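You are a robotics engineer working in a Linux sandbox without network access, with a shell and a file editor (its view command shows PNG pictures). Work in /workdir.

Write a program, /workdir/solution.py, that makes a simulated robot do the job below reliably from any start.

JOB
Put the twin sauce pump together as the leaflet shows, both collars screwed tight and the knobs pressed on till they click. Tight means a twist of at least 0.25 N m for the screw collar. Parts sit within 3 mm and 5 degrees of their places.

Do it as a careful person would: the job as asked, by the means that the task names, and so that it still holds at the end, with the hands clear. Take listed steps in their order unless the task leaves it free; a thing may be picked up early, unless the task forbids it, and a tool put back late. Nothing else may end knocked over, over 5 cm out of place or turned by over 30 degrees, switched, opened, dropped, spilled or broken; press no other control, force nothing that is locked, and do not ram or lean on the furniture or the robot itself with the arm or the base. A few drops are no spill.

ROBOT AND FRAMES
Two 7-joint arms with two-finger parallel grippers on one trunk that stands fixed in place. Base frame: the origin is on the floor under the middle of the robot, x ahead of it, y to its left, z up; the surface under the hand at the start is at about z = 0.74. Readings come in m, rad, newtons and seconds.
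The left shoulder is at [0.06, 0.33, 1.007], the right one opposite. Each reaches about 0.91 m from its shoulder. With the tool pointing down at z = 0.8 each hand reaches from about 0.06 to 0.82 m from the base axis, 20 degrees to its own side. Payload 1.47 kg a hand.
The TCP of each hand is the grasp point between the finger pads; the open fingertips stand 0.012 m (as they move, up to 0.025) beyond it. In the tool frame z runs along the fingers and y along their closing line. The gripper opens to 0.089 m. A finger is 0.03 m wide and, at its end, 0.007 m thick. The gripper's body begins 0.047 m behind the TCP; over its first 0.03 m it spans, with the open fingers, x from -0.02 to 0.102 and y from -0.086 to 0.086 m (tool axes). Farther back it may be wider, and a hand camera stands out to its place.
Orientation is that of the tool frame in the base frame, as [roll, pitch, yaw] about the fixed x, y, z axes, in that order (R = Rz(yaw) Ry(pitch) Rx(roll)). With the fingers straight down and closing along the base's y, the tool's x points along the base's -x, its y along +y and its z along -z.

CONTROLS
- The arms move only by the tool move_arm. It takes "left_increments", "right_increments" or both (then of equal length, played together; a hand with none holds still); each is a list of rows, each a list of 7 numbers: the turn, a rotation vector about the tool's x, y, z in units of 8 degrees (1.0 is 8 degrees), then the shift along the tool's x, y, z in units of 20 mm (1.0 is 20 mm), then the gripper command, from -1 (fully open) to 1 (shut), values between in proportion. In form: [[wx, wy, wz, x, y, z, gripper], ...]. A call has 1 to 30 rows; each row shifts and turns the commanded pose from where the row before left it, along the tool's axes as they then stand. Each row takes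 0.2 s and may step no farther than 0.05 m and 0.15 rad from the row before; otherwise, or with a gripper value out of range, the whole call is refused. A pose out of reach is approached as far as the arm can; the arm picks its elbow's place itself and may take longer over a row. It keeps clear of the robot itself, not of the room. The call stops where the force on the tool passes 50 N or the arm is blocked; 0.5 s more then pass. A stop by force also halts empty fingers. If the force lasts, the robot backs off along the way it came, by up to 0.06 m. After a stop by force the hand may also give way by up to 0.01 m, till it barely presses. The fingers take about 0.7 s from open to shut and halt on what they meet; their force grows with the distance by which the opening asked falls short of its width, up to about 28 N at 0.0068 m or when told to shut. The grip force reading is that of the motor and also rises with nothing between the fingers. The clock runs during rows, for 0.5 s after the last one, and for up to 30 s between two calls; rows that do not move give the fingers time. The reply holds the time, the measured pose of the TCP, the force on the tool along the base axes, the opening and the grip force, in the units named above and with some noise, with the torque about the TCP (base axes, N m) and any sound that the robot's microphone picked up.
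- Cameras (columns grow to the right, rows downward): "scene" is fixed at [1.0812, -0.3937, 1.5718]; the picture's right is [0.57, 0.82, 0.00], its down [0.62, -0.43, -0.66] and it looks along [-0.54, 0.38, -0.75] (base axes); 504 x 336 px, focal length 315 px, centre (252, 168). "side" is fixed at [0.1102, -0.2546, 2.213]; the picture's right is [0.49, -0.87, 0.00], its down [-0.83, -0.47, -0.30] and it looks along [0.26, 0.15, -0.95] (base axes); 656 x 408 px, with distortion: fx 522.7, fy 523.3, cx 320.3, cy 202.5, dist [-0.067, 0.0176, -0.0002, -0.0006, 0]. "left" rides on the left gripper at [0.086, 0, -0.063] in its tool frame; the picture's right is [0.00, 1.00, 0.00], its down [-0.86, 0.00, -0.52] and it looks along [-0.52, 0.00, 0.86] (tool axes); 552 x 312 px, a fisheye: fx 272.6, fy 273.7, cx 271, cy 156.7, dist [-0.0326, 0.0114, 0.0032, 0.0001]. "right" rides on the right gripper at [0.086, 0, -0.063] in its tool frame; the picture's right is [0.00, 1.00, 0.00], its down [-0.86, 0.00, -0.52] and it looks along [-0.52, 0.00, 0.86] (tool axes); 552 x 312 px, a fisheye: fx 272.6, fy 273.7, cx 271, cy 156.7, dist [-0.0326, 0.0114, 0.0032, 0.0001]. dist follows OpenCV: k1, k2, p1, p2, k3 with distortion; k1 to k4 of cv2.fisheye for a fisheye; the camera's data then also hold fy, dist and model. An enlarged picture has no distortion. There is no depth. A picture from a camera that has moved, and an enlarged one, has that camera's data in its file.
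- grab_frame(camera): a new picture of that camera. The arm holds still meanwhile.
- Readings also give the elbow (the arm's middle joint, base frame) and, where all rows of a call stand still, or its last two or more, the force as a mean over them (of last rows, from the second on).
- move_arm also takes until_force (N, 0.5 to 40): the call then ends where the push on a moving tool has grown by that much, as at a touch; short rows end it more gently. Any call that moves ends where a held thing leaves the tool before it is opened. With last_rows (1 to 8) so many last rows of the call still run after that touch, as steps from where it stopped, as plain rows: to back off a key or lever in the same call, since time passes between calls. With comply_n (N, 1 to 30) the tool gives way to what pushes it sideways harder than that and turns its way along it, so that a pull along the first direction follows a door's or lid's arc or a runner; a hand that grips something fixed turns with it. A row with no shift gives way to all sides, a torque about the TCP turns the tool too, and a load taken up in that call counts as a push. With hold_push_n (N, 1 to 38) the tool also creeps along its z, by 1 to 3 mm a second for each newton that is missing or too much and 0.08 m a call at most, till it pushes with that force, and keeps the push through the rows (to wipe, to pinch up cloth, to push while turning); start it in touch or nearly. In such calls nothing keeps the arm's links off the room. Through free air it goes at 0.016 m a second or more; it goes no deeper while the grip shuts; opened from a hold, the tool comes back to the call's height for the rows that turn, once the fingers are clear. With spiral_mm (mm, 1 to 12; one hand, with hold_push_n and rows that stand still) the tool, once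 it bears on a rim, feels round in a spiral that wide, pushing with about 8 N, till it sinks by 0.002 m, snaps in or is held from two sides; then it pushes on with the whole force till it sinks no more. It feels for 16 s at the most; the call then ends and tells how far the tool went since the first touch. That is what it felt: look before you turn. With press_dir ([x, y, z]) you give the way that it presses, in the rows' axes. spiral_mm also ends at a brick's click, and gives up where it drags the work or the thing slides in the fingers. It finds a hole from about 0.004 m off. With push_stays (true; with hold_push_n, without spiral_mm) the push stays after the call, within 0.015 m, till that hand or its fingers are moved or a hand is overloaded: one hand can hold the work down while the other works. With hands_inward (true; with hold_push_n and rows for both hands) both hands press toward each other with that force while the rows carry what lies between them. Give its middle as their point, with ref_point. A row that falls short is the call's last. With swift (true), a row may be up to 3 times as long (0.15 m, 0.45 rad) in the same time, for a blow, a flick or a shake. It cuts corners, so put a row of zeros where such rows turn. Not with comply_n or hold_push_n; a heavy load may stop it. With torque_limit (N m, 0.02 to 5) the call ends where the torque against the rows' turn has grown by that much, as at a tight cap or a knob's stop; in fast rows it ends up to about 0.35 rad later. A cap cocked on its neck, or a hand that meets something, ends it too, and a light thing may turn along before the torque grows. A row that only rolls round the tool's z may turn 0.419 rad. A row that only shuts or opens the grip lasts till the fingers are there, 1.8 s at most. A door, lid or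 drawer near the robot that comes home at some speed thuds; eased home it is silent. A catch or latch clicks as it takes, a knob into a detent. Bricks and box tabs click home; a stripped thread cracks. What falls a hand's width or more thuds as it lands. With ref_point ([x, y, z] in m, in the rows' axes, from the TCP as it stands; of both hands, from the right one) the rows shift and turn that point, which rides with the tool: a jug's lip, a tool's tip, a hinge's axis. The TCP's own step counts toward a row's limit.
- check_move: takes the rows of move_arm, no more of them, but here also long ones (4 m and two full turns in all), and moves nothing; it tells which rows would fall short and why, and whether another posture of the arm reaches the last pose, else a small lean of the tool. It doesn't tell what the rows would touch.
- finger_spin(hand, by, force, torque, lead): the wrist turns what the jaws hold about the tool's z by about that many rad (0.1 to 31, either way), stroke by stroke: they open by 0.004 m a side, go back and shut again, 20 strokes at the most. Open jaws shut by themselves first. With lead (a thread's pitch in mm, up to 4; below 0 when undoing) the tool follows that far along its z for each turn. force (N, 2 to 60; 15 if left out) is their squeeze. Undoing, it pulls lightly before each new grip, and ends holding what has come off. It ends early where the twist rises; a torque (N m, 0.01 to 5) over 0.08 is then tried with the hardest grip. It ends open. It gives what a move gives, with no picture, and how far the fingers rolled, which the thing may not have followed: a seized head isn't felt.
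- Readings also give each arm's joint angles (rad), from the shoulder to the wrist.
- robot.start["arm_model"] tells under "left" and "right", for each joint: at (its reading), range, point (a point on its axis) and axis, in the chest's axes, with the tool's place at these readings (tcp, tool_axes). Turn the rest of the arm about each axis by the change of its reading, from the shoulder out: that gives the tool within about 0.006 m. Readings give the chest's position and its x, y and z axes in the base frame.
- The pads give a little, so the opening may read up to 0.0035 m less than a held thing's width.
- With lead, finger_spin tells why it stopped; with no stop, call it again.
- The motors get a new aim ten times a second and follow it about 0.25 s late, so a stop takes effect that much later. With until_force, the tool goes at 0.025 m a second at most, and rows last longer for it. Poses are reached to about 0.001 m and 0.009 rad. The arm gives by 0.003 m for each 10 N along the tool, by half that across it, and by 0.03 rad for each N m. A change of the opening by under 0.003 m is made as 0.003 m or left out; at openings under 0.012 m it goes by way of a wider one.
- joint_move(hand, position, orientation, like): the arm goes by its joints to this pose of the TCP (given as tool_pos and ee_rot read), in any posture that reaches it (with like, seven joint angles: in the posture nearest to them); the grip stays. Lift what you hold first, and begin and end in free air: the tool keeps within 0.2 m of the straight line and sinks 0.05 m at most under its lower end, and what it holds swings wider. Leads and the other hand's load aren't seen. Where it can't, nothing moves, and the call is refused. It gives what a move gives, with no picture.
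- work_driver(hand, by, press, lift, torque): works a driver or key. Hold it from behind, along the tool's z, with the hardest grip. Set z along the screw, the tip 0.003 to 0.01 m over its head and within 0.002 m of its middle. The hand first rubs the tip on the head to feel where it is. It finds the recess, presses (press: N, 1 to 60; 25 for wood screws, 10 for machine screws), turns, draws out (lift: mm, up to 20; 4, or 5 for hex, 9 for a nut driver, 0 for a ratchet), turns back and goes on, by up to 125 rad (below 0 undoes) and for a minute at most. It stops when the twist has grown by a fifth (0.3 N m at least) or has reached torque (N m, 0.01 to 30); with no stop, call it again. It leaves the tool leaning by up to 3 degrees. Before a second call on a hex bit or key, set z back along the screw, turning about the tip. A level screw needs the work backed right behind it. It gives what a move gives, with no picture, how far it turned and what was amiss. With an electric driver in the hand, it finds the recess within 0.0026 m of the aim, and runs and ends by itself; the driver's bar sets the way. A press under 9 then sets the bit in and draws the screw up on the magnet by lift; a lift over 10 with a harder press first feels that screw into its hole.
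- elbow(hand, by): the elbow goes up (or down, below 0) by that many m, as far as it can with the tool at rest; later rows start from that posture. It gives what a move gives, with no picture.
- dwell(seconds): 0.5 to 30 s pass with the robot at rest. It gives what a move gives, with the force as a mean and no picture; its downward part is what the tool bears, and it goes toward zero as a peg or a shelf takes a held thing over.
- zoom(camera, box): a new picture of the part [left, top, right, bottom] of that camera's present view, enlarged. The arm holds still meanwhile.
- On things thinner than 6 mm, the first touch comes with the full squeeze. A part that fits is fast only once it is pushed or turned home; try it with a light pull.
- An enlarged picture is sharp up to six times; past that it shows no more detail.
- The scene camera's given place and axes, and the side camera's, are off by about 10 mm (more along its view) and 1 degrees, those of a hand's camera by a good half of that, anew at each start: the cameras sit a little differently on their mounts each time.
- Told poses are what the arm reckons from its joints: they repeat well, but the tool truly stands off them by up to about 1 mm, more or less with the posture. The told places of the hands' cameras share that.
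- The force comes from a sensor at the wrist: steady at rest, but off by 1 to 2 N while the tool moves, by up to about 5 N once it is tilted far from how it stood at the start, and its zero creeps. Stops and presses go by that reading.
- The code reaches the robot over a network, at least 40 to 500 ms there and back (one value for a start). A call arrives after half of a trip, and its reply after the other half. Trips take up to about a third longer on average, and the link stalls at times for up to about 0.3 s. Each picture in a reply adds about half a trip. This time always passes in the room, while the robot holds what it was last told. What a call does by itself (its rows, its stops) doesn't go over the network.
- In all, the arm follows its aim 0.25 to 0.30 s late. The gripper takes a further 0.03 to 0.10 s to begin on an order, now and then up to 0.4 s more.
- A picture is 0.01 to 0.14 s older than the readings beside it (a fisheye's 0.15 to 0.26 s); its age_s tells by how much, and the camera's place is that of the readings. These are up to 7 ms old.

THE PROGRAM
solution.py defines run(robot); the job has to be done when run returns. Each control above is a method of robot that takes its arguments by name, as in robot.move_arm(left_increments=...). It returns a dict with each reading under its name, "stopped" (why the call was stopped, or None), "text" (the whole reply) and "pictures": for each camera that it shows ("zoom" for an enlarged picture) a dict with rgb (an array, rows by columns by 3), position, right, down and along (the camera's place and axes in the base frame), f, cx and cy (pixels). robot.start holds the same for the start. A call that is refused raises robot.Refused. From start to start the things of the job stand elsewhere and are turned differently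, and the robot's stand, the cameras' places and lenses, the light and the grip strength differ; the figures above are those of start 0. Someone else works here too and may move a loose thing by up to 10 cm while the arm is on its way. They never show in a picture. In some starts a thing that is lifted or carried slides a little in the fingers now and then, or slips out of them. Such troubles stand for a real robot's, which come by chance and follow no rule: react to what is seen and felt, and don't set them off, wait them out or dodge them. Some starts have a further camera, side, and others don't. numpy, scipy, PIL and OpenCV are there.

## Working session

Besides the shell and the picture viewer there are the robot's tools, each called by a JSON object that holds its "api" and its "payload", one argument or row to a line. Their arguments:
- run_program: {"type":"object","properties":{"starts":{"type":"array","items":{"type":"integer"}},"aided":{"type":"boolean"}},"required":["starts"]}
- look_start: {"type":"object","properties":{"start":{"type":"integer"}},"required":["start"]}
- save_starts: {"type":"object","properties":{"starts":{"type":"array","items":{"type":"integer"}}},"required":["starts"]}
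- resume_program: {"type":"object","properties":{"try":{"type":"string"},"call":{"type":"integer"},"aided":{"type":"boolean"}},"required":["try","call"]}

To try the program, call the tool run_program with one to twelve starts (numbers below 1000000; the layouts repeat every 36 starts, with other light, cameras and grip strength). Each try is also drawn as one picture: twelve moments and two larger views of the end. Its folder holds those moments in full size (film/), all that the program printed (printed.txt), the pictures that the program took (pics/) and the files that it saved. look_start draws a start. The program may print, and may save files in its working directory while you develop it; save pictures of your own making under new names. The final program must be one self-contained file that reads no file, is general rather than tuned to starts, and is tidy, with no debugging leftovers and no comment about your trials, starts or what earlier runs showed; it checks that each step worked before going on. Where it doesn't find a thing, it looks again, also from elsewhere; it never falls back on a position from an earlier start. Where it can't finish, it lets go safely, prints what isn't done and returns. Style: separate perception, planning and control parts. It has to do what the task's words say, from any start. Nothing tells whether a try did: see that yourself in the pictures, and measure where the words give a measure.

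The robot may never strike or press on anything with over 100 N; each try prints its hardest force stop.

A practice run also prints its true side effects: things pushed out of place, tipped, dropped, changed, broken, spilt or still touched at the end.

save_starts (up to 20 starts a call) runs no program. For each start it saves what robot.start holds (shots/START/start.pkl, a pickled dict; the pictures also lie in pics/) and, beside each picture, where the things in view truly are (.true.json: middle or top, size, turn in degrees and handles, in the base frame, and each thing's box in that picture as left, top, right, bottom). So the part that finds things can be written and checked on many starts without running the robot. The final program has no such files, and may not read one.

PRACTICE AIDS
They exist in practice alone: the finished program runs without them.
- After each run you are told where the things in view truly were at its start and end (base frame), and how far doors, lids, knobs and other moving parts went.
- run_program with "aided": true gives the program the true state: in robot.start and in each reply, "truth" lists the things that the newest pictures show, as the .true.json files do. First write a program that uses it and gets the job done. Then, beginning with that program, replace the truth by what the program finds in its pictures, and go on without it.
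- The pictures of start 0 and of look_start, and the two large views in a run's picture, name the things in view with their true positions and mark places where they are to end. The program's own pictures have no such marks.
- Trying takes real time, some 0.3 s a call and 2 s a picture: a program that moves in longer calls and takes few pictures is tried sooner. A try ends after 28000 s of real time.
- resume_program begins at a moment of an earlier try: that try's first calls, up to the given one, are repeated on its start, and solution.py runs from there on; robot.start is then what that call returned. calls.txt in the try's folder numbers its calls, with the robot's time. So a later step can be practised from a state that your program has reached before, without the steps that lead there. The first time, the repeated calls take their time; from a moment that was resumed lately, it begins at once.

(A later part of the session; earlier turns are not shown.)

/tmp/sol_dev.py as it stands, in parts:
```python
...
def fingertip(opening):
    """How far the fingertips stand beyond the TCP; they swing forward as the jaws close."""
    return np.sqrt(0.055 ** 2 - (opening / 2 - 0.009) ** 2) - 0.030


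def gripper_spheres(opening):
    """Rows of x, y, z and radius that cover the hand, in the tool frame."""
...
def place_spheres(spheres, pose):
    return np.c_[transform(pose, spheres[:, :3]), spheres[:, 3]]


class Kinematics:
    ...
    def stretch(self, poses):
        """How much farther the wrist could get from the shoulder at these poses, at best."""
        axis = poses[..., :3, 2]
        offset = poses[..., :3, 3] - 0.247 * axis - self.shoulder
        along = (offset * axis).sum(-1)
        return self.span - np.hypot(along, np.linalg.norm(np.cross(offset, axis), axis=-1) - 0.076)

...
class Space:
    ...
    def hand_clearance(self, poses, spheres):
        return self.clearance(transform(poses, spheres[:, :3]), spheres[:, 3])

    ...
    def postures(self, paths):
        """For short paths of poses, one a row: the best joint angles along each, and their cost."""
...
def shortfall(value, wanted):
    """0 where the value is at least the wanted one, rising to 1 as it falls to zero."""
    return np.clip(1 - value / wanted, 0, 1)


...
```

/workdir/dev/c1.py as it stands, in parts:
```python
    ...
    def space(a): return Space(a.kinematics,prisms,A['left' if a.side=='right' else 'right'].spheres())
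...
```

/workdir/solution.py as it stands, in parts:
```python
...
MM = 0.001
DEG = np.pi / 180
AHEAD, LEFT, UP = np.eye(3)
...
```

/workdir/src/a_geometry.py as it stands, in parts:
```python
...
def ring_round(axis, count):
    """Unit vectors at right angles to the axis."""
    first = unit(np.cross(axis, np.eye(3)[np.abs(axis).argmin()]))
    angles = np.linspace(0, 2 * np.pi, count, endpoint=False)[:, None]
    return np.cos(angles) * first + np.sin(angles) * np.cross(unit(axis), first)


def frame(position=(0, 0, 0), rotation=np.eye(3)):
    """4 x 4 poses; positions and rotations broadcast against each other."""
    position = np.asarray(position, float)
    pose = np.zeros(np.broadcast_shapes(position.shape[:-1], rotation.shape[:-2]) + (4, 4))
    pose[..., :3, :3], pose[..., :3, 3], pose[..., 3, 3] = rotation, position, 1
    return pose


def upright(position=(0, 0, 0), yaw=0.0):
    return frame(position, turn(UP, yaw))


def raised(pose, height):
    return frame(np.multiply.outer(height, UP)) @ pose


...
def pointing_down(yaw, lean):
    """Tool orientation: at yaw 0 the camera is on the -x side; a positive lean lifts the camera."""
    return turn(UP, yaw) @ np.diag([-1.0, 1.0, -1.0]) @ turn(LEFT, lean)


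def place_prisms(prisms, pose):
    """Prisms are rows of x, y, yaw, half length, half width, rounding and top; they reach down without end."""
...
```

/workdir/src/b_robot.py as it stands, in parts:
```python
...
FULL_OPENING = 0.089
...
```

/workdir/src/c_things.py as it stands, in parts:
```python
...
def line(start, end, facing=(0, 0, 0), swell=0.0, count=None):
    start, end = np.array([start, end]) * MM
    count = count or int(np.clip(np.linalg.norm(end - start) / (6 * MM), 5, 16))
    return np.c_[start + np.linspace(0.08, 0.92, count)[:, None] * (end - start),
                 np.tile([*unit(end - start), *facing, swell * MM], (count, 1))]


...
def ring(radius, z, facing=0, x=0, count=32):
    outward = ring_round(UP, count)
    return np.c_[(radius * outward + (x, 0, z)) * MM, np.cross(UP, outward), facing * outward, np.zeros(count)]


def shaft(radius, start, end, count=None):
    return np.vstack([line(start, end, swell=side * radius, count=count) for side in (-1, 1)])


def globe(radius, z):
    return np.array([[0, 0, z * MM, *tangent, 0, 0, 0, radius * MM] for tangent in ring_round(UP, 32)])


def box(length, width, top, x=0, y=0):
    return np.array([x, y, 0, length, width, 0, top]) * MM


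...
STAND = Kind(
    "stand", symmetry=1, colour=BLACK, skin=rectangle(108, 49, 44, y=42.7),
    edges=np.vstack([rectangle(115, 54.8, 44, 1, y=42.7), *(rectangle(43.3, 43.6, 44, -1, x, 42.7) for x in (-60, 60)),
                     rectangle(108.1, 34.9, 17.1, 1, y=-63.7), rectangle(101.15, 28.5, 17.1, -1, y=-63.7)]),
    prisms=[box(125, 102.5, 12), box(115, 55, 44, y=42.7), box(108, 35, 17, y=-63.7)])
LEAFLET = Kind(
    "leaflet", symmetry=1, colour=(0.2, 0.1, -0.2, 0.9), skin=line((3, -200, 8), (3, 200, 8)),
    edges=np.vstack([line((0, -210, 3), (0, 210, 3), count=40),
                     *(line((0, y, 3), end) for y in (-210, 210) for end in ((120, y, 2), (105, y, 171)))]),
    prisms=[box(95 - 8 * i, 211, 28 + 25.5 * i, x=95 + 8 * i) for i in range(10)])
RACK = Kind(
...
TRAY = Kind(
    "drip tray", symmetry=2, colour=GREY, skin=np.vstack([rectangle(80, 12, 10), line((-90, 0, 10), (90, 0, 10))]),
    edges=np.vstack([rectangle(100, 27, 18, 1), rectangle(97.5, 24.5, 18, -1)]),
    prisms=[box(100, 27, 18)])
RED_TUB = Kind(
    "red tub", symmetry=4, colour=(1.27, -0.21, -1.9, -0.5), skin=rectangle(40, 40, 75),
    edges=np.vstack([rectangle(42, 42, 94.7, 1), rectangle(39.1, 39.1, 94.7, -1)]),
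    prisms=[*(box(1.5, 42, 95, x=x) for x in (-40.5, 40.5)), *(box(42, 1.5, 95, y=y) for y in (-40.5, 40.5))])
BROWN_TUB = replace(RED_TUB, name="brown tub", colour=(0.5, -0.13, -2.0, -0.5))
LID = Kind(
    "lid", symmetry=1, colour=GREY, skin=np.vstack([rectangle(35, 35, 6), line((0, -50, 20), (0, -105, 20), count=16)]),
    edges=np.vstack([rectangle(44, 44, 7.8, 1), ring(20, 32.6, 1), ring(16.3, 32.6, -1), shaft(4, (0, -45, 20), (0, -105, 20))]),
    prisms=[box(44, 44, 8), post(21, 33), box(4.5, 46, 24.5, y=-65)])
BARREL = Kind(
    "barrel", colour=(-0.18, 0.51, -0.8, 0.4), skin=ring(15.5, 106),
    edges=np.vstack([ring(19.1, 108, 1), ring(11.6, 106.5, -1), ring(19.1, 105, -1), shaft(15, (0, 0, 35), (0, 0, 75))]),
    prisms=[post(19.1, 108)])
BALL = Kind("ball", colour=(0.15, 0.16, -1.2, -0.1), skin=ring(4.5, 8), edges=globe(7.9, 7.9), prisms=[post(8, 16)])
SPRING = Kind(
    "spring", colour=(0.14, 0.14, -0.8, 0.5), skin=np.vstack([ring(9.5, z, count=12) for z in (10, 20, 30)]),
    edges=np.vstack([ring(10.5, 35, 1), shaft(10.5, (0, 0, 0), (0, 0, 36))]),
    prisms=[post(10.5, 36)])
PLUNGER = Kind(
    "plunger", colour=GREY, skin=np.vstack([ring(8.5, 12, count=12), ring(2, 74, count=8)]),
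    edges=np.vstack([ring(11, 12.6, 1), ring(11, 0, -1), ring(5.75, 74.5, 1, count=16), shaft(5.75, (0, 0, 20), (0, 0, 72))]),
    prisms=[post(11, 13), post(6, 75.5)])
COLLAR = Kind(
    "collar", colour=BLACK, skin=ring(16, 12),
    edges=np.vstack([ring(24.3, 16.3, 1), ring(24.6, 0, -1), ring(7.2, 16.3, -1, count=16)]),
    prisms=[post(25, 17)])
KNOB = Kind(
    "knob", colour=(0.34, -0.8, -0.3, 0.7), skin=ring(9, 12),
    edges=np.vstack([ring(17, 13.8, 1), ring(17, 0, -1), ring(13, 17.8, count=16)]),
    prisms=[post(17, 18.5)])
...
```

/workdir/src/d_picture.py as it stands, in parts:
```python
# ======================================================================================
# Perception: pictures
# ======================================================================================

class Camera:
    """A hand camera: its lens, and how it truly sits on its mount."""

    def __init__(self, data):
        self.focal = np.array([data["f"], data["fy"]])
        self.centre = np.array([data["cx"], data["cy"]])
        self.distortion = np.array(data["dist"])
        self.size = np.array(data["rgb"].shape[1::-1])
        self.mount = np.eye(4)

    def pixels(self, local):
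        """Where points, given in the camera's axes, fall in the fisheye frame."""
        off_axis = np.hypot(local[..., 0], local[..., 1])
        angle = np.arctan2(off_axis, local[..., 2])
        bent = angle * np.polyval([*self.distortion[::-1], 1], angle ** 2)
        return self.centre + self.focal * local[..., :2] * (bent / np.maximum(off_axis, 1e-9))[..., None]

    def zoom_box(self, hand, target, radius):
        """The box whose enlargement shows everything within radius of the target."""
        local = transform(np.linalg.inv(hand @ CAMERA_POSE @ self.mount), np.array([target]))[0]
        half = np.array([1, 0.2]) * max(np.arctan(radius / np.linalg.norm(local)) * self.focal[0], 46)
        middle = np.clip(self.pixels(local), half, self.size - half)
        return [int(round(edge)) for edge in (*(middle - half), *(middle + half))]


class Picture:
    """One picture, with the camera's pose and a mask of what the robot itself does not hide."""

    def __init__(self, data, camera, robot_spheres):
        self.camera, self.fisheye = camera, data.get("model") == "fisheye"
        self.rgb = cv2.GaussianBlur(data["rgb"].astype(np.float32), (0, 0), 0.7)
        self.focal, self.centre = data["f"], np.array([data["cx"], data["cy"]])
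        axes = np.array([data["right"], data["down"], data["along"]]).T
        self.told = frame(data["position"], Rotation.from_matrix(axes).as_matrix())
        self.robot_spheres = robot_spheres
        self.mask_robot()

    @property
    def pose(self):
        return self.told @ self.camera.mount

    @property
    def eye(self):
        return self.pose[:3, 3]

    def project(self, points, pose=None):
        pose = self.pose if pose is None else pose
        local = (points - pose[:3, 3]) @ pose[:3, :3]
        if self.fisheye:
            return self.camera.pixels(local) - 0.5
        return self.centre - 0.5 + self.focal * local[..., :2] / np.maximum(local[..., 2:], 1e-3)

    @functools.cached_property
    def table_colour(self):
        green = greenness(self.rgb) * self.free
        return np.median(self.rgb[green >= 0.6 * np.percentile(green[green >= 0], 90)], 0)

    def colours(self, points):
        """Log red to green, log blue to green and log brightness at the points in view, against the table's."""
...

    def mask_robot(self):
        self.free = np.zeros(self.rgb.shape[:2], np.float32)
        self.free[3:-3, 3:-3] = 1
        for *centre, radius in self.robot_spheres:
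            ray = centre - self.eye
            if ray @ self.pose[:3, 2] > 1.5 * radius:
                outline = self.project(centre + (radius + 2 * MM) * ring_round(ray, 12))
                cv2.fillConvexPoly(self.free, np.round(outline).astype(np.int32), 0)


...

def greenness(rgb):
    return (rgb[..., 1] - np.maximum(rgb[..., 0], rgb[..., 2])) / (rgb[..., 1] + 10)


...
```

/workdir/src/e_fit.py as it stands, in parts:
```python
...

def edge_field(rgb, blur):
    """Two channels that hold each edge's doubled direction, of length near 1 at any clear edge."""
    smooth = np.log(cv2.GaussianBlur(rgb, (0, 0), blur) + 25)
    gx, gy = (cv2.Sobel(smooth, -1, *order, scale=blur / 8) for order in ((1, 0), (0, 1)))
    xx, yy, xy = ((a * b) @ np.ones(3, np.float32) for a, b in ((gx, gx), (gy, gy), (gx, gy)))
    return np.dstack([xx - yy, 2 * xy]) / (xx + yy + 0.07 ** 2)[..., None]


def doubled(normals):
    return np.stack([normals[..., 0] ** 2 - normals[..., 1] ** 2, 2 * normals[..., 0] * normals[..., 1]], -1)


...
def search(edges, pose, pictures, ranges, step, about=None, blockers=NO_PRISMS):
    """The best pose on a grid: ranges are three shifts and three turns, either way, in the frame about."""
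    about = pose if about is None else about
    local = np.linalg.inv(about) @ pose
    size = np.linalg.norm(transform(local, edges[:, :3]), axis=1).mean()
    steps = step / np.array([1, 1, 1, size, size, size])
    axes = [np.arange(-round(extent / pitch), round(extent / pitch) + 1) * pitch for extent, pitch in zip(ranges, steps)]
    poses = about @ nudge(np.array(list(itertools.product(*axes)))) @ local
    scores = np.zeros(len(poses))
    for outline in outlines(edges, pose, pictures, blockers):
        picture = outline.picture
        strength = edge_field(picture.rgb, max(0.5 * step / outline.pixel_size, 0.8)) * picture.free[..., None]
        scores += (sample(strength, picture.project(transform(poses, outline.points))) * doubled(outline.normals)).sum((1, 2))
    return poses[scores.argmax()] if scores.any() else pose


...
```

View /workdir/v/m.png

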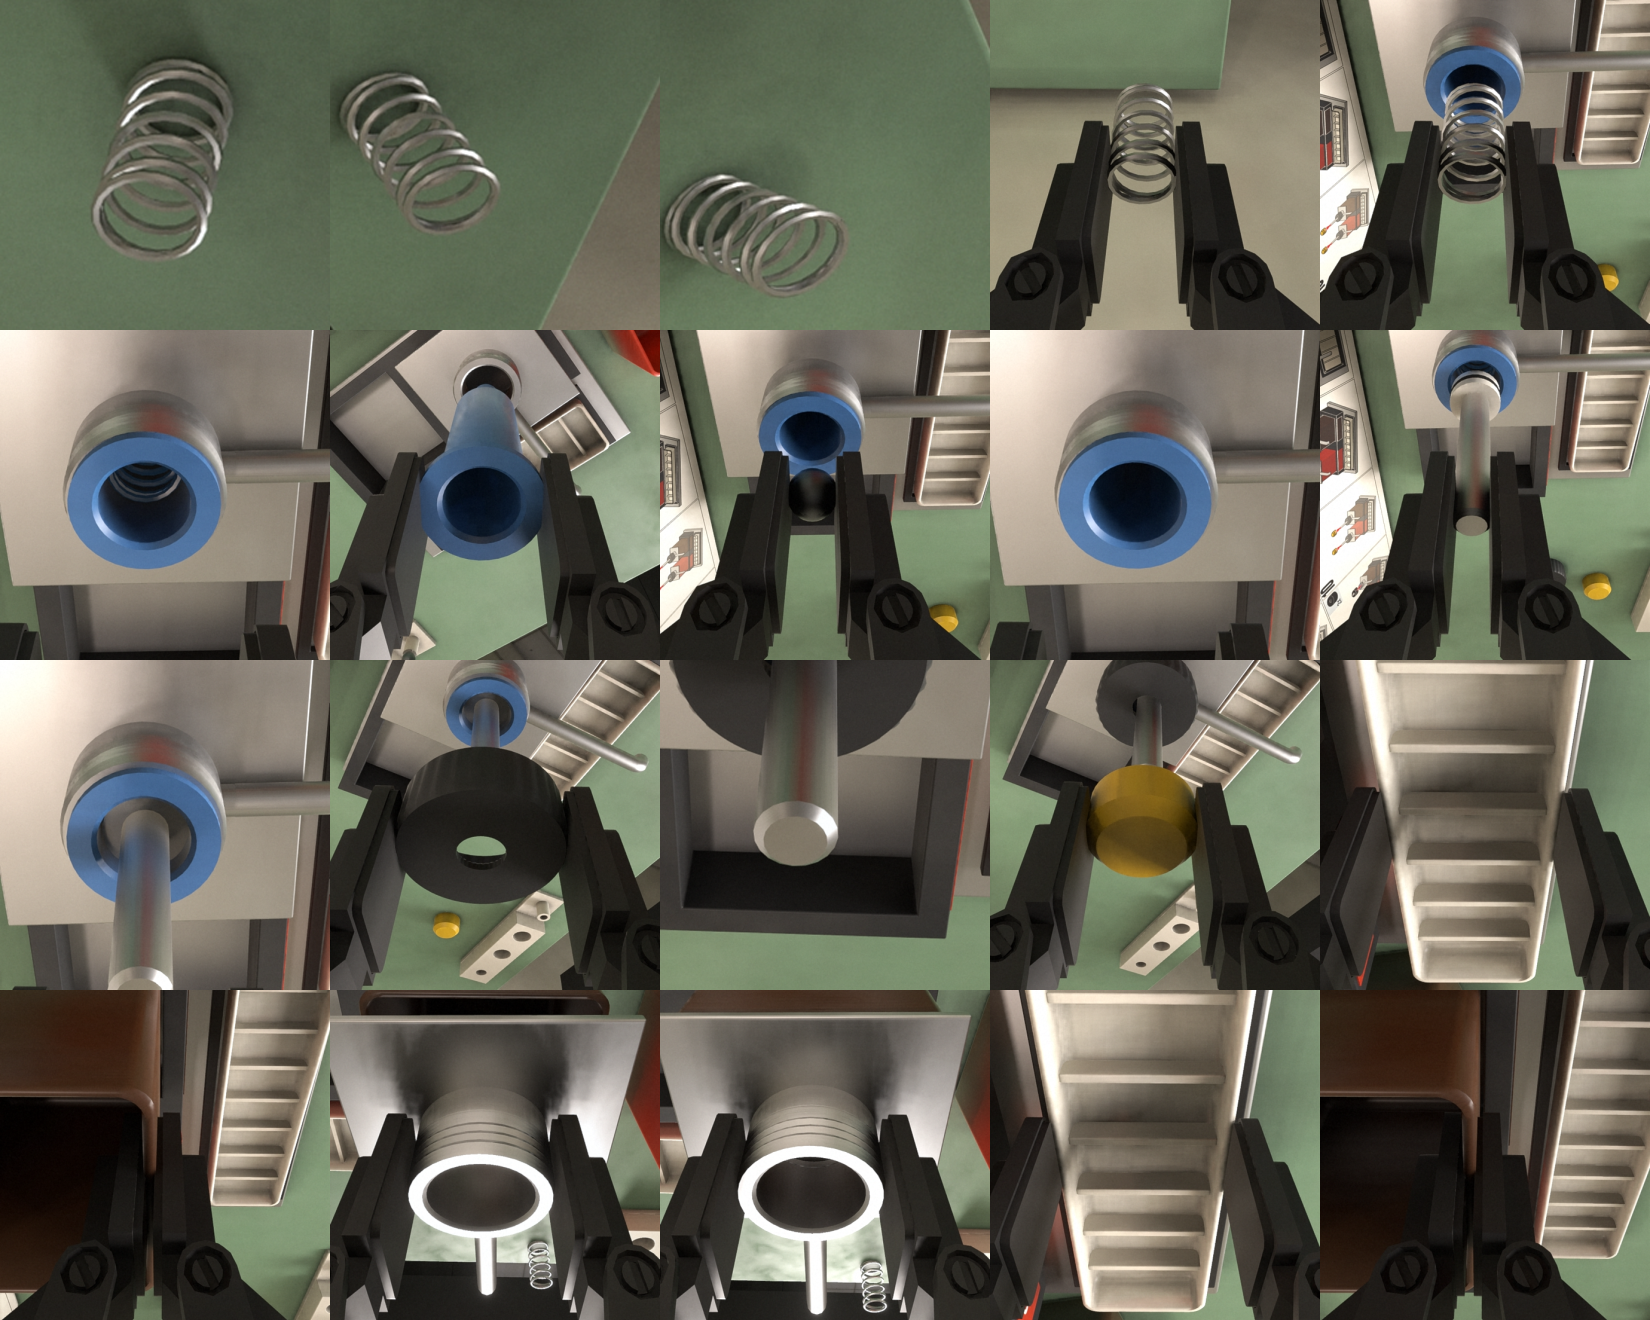

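```bash
cd /workdir/src; python3 - <<'E'
p='c_things.py'; t=open(p).read()
t=t.replace('''def globe(radius, z):''','''def hoop(radius, z, wire, facing=0):
    edges = np.vstack([ring(radius, z, facing)] * 2)
    edges[:, 9] = np.repeat([wire, -wire], len(edges) // 2) * MM
    return edges


def globe(radius, z):''')
t=t.replace("edges=np.vstack([ring(10.5, 35, 1), shaft(10.5, (0, 0, 0), (0, 0, 36))]),","edges=np.vstack([hoop(9.6, 35, 0.9), ring(10.5, 1, -1), shaft(10.5, (0, 0, 0), (0, 0, 36))]),")
t=t.replace('''skin=line((3, -200, 8), (3, 200, 8)),
    edges=np.vstack([line((0, -210, 3), (0, 210, 3), count=40),
                     *(line((0, y, 3), end) for y in (-210, 210) for end in ((120, y, 2), (105, y, 171)))]),
    prisms=[box(95 - 8 * i, 211, 28 + 25.5 * i, x=95 + 8 * i) for i in range(10)])''','''skin=line((3, -200, 10), (3, 200, 10)),
    edges=np.vstack([line((0, -210, 5), (0, 210, 5), count=40),
                     *(line((0, y, 5), end) for y in (-210, 210) for end in ((120, y, 4), (100, y, 178)))]),
    prisms=[box(95 - 7.5 * i, 211, 31 + 26 * i, x=95 + 7.5 * i) for i in range(10)])''')
t=t.replace('''    @property
    def prisms(self):
        return place_prisms(self.kind.prisms, self.pose)
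''','''    @property
    def prisms(self):
        return place_prisms(self.kind.prisms, self.pose)


def underside(kind):
    """Small spheres over the kind's foot. Only its underside can meet what stands on the table."""
    spheres = []
    for x, y, _, length, width, rounding, _ in kind.prisms:
        xs, ys = (np.linspace(-half, half, int(np.ceil(half / (12 * MM))) + 1) for half in (length, width))
        rim = rounding * ring_round(UP, 8)[:, :2] if rounding else np.zeros((1, 2))
        spheres += [(x + a + c, y + b + d, 0, 0) for a, b, (c, d) in itertools.product(xs, ys, rim)]
    return np.array(spheres)
''')
t+='''# ======================================================================================
# Models: how the parts are held and where they go
# ======================================================================================

@dataclass(frozen=True)
class Handling:
    width: float  # Between the pads.
    lowest: float  # The fingertips stay this far over the part's foot.
    entry: float  # This far over its seat the part begins to go in.
    drop: float = 0.0  # It is let go this far over its seat.
    sites: tuple = ((0.0, 0.0, 0.0),)  # The x, y and heading of the grip on the part.


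TUB_WALLS = tuple((x * MM, y * MM, 0.0) for x in (0, -12, 12) for y in (-40.5, 40.5))
LID_HEADINGS = tuple((0.0, 0.0, (side + off) * DEG) for side in (-90, 90) for off in range(-40, 41, 10))
HANDLING = {
    TRAY: Handling(54 * MM, 7.5 * MM, entry=5 * MM),
    RED_TUB: Handling(3 * MM, 68 * MM, entry=32 * MM, sites=TUB_WALLS),
    BROWN_TUB: Handling(3 * MM, 68 * MM, entry=32 * MM, sites=TUB_WALLS),
    LID: Handling(42 * MM, 11 * MM, entry=5 * MM, sites=LID_HEADINGS),
    BARREL: Handling(37 * MM, 96 * MM, entry=105 * MM, drop=11.5 * MM),
    BALL: Handling(16 * MM, 1 * MM, entry=73 * MM, drop=74.5 * MM),
    SPRING: Handling(21 * MM, 19 * MM, entry=56 * MM, drop=39.5 * MM),
    PLUNGER: Handling(11.5 * MM, 48 * MM, entry=21 * MM, drop=1 * MM),
    COLLAR: Handling(50 * MM, 3 * MM, entry=69 * MM, drop=7 * MM),
    KNOB: Handling(33.6 * MM, 2.5 * MM, entry=9.5 * MM),
}


@dataclass(eq=False)
class Seat:
    """The place of one part, told from the part that it is lined up with."""
    kind: Kind
    base: "Seat"
    offset: tuple
    thing: Thing = None

    @property
    def pose(self):
        return self.base.thing.pose @ frame(np.multiply(self.offset, MM))


def leaflet_steps(stand):
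    """The leaflet's steps in their order, each a list of seats."""
    base = Seat(STAND, None, (0, 0, 0), stand)
    tubs = [Seat(RED_TUB, base, (-60, 42.7, 12)), Seat(BROWN_TUB, base, (60, 42.7, 12))]
    lids = [Seat(LID, tub, (0, 0, 89.6)) for tub in tubs]
    barrels = [Seat(BARREL, lid, (0, 0, -72.4)) for lid in lids]
    balls, springs, plungers, collars = ([Seat(kind, barrel, (0, 0, z)) for barrel in barrels]
                                         for kind, z in ((BALL, 35), (SPRING, 52), (PLUNGER, 87.5), (COLLAR, 93.5)))
    knobs = [Seat(KNOB, plunger, (0, 0, 66)) for plunger in plungers]
    return [[Seat(TRAY, base, (0, -63.7, 12))], tubs, lids, barrels, balls, springs, plungers, collars, knobs]


'''
open(p,'w').write(t)
p='e_fit.py'; t=open(p).read()
t=t.replace("        strength = edge_field(picture.rgb, max(0.5 * step / outline.pixel_size, 0.8)) * picture.free[..., None]\n","        strength = picture.edges(0.8 * 1.5 ** round(np.log(max(0.6 * step / outline.pixel_size, 1)) / np.log(1.5)))\n")
a=t.index('def edge_field'); b=t.index('def doubled'); ef=t[a:b]; t=t[:a]+t[b:]; open(p,'w').write(t)
p='d_picture.py'; t=open(p).read()
t=t.replace('def greenness',ef+'def greenness').replace('''    def mask_robot(self):
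''','''    def edges(self, blur):
        if blur not in self.edge_fields:
            self.edge_fields[blur] = edge_field(self.rgb, blur) * self.free[..., None]
        return self.edge_fields[blur]

    def mask_robot(self):
        self.edge_fields = {}
''')
open(p,'w').write(t)
E
cat > i_grasp.py <<'E'
# ======================================================================================
# Planning: grasps
# ======================================================================================

LEANS = np.array([0, 10, 20, 30, 40, -10, -20]) * DEG
FINGER_GAPS = np.array([9, 4.5]) * MM
LIFTS = np.array([0.05, 0.07, 0.09, 0.11, 0.13, 0.16, 0.2])
HEADING_STEP = 10 * DEG
LEAST_CLEARANCE = 1.5 * MM


@dataclass
class Approach:
    """A straight way down to a pose of the hand, from the hover posture that lies lift above it."""
    pose: np.ndarray
    lift: float
    hover: np.ndarray
    opening: float
    cost: float
    stroke: float = 0.0


def hand_on_part(handling, site, lean):
    """The tool's pose in the part's frame. A leaning hand takes the part near the pads' low corner."""
    x, y, heading = site
    aside = np.clip(30 * MM * np.sin(lean), -7 * MM, 7 * MM)
    height = handling.lowest + (15 * MM - abs(aside)) * abs(np.sin(lean))
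    rotation = pointing_down(heading, lean)
    return frame((x, y, height) - rotation @ (-aside, 0, fingertip(handling.width)), rotation)


def grips(kind):
    """The tool's possible poses in the part's frame, and what each costs."""
    handling = HANDLING[kind]
    options = list(itertools.product(handling.sites, LEANS))
    costs = [(lean / 0.6) ** 2 * (1 if lean > 0 else 5) + 0.3 * (site[0] != 0) + 0.4 * (kind is LID) * abs(np.cos(site[2]))
             for site, lean in options]
    return np.array([hand_on_part(handling, site, lean) for site, lean in options]), np.array(costs)


def approaches(space, kind, pose, holds, placing):
    """For each hold, the best approach to the part at the pose, over the turns that leave it the same; or None."""
    handling = HANDLING[kind]
    turns = np.arange(0, 2 * np.pi - 0.01, 2 * np.pi / kind.symmetry if kind.symmetry else HEADING_STEP)
    hands = (pose @ upright(yaw=-turns) @ holds[:, None]).reshape(-1, 4, 4)
    hold_of = np.repeat(np.arange(len(holds)), len(turns))
    cost, opening, lift = np.full(len(hands), np.inf), np.zeros(len(hands)), np.zeros(len(hands))
    near = np.flatnonzero(space.kinematics.stretch(hands) > 0)
    if len(near):
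        cost[near], opening[near] = finger_room(space, hands[near], handling, placing)
    for i in np.unique(hold_of[np.isfinite(cost)]):
        usable = np.flatnonzero(np.isfinite(cost) & (hold_of == i))
        spheres = np.vstack([gripper_spheres(opening[usable].max()), place_spheres(underside(kind), np.linalg.inv(holds[i]))])
        clear = space.hand_clearance(raised(hands[usable][:, None], LIFTS), spheres) > np.where(LIFTS < LIFTS[-1], 0.022, 0)
        lift[usable] = LIFTS[clear.argmax(1)]
        cost[usable[~clear.any(1)]] = np.inf
    usable, hovers = np.flatnonzero(np.isfinite(cost)), np.zeros((len(hands), 7))
    if len(usable):
        joints, posture_cost = space.postures(np.stack([raised(hands[usable], lift[usable]), hands[usable]], 1))
        hovers[usable], cost[usable] = joints[:, 0], cost[usable] + posture_cost
    stroke = np.zeros(len(hands))
    if placing and kind is COLLAR:
        stroke = free_strokes(cost.reshape(len(holds), -1) < 2).ravel()
        cost += np.where(stroke > 25 * DEG, 3 * shortfall(stroke, LONGEST_STROKE), np.inf)
    best = cost.reshape(len(holds), -1).argmin(1) + len(turns) * np.arange(len(holds))
    return [Approach(hands[i], lift[i], hovers[i], opening[i], cost[i], stroke[i]) if np.isfinite(cost[i]) else None for i in best]


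def finger_room(space, hands, handling, placing):
    """The cost of the room that the hand has at each pose, and the best opening for going in or coming out."""
    beside = space.without_tops_below(hands, handling)
    costs = []
    for gap in FINGER_GAPS:
        spheres = gripper_spheres(min(handling.width + 2 * gap, FULL_OPENING))
        room = np.minimum(beside.hand_clearance(hands, spheres), 1)
        costs.append(np.where(room > LEAST_CLEARANCE, 3 * shortfall(room, gap + 3 * MM) ** 2, np.inf))
    costs = np.array(costs) + np.array([[0], [0.05 if placing else 0.6]])
    return costs.min(0), handling.width + 2 * FINGER_GAPS[costs.argmin(0)]


LONGEST_STROKE = 150 * DEG


def free_strokes(usable):
    """For each heading in each row: how far the hand can turn on clockwise through usable headings."""
    ahead = np.array([np.roll(usable, -k, axis=1) for k in range(round(LONGEST_STROKE / HEADING_STEP) + 1)])
    return (np.cumprod(ahead, axis=0).sum(0) - 1) * HEADING_STEP


E
```

```text
(no output)
```

```bash
cd /workdir; ls; ls dev src runs
```

```text
dev
pics
runs
shots
solution.py
src
start0
v
dev:
__pycache__
ba.py
build.py
c1.py
cache.py
calib.pkl
camu.py
d1.pkl
d1.py
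d2.pkl
d2.py
d3.pkl
d3.py
d4.py
data.py
dimfit.py
e1.py
e2.py
e3.py
e4.py
e5.py
e6.py
e7.py
grid.py
kin.py
lib0.py
lib1.py
mont.py
scenes.pkl
t1.py
t2.py
t3.py
t4.py
t5.py
t6.py
t7.py
t8.py

runs:
003_start0
004_start0
005_start0
006_start0
007_start0
008_start0
009_start0
010_start0
011_start0
012_start0
012_start28
013_start12
013_start14
013_start15
013_start19
013_start21
013_start22
013_start25
013_start27
013_start31
013_start4
013_start6
013_start9

src:
a_geometry.py
b_robot.py
c_things.py
d_picture.py
e_fit.py
f_find.py
h_motion.py
i_grasp.py
k_control.py
```

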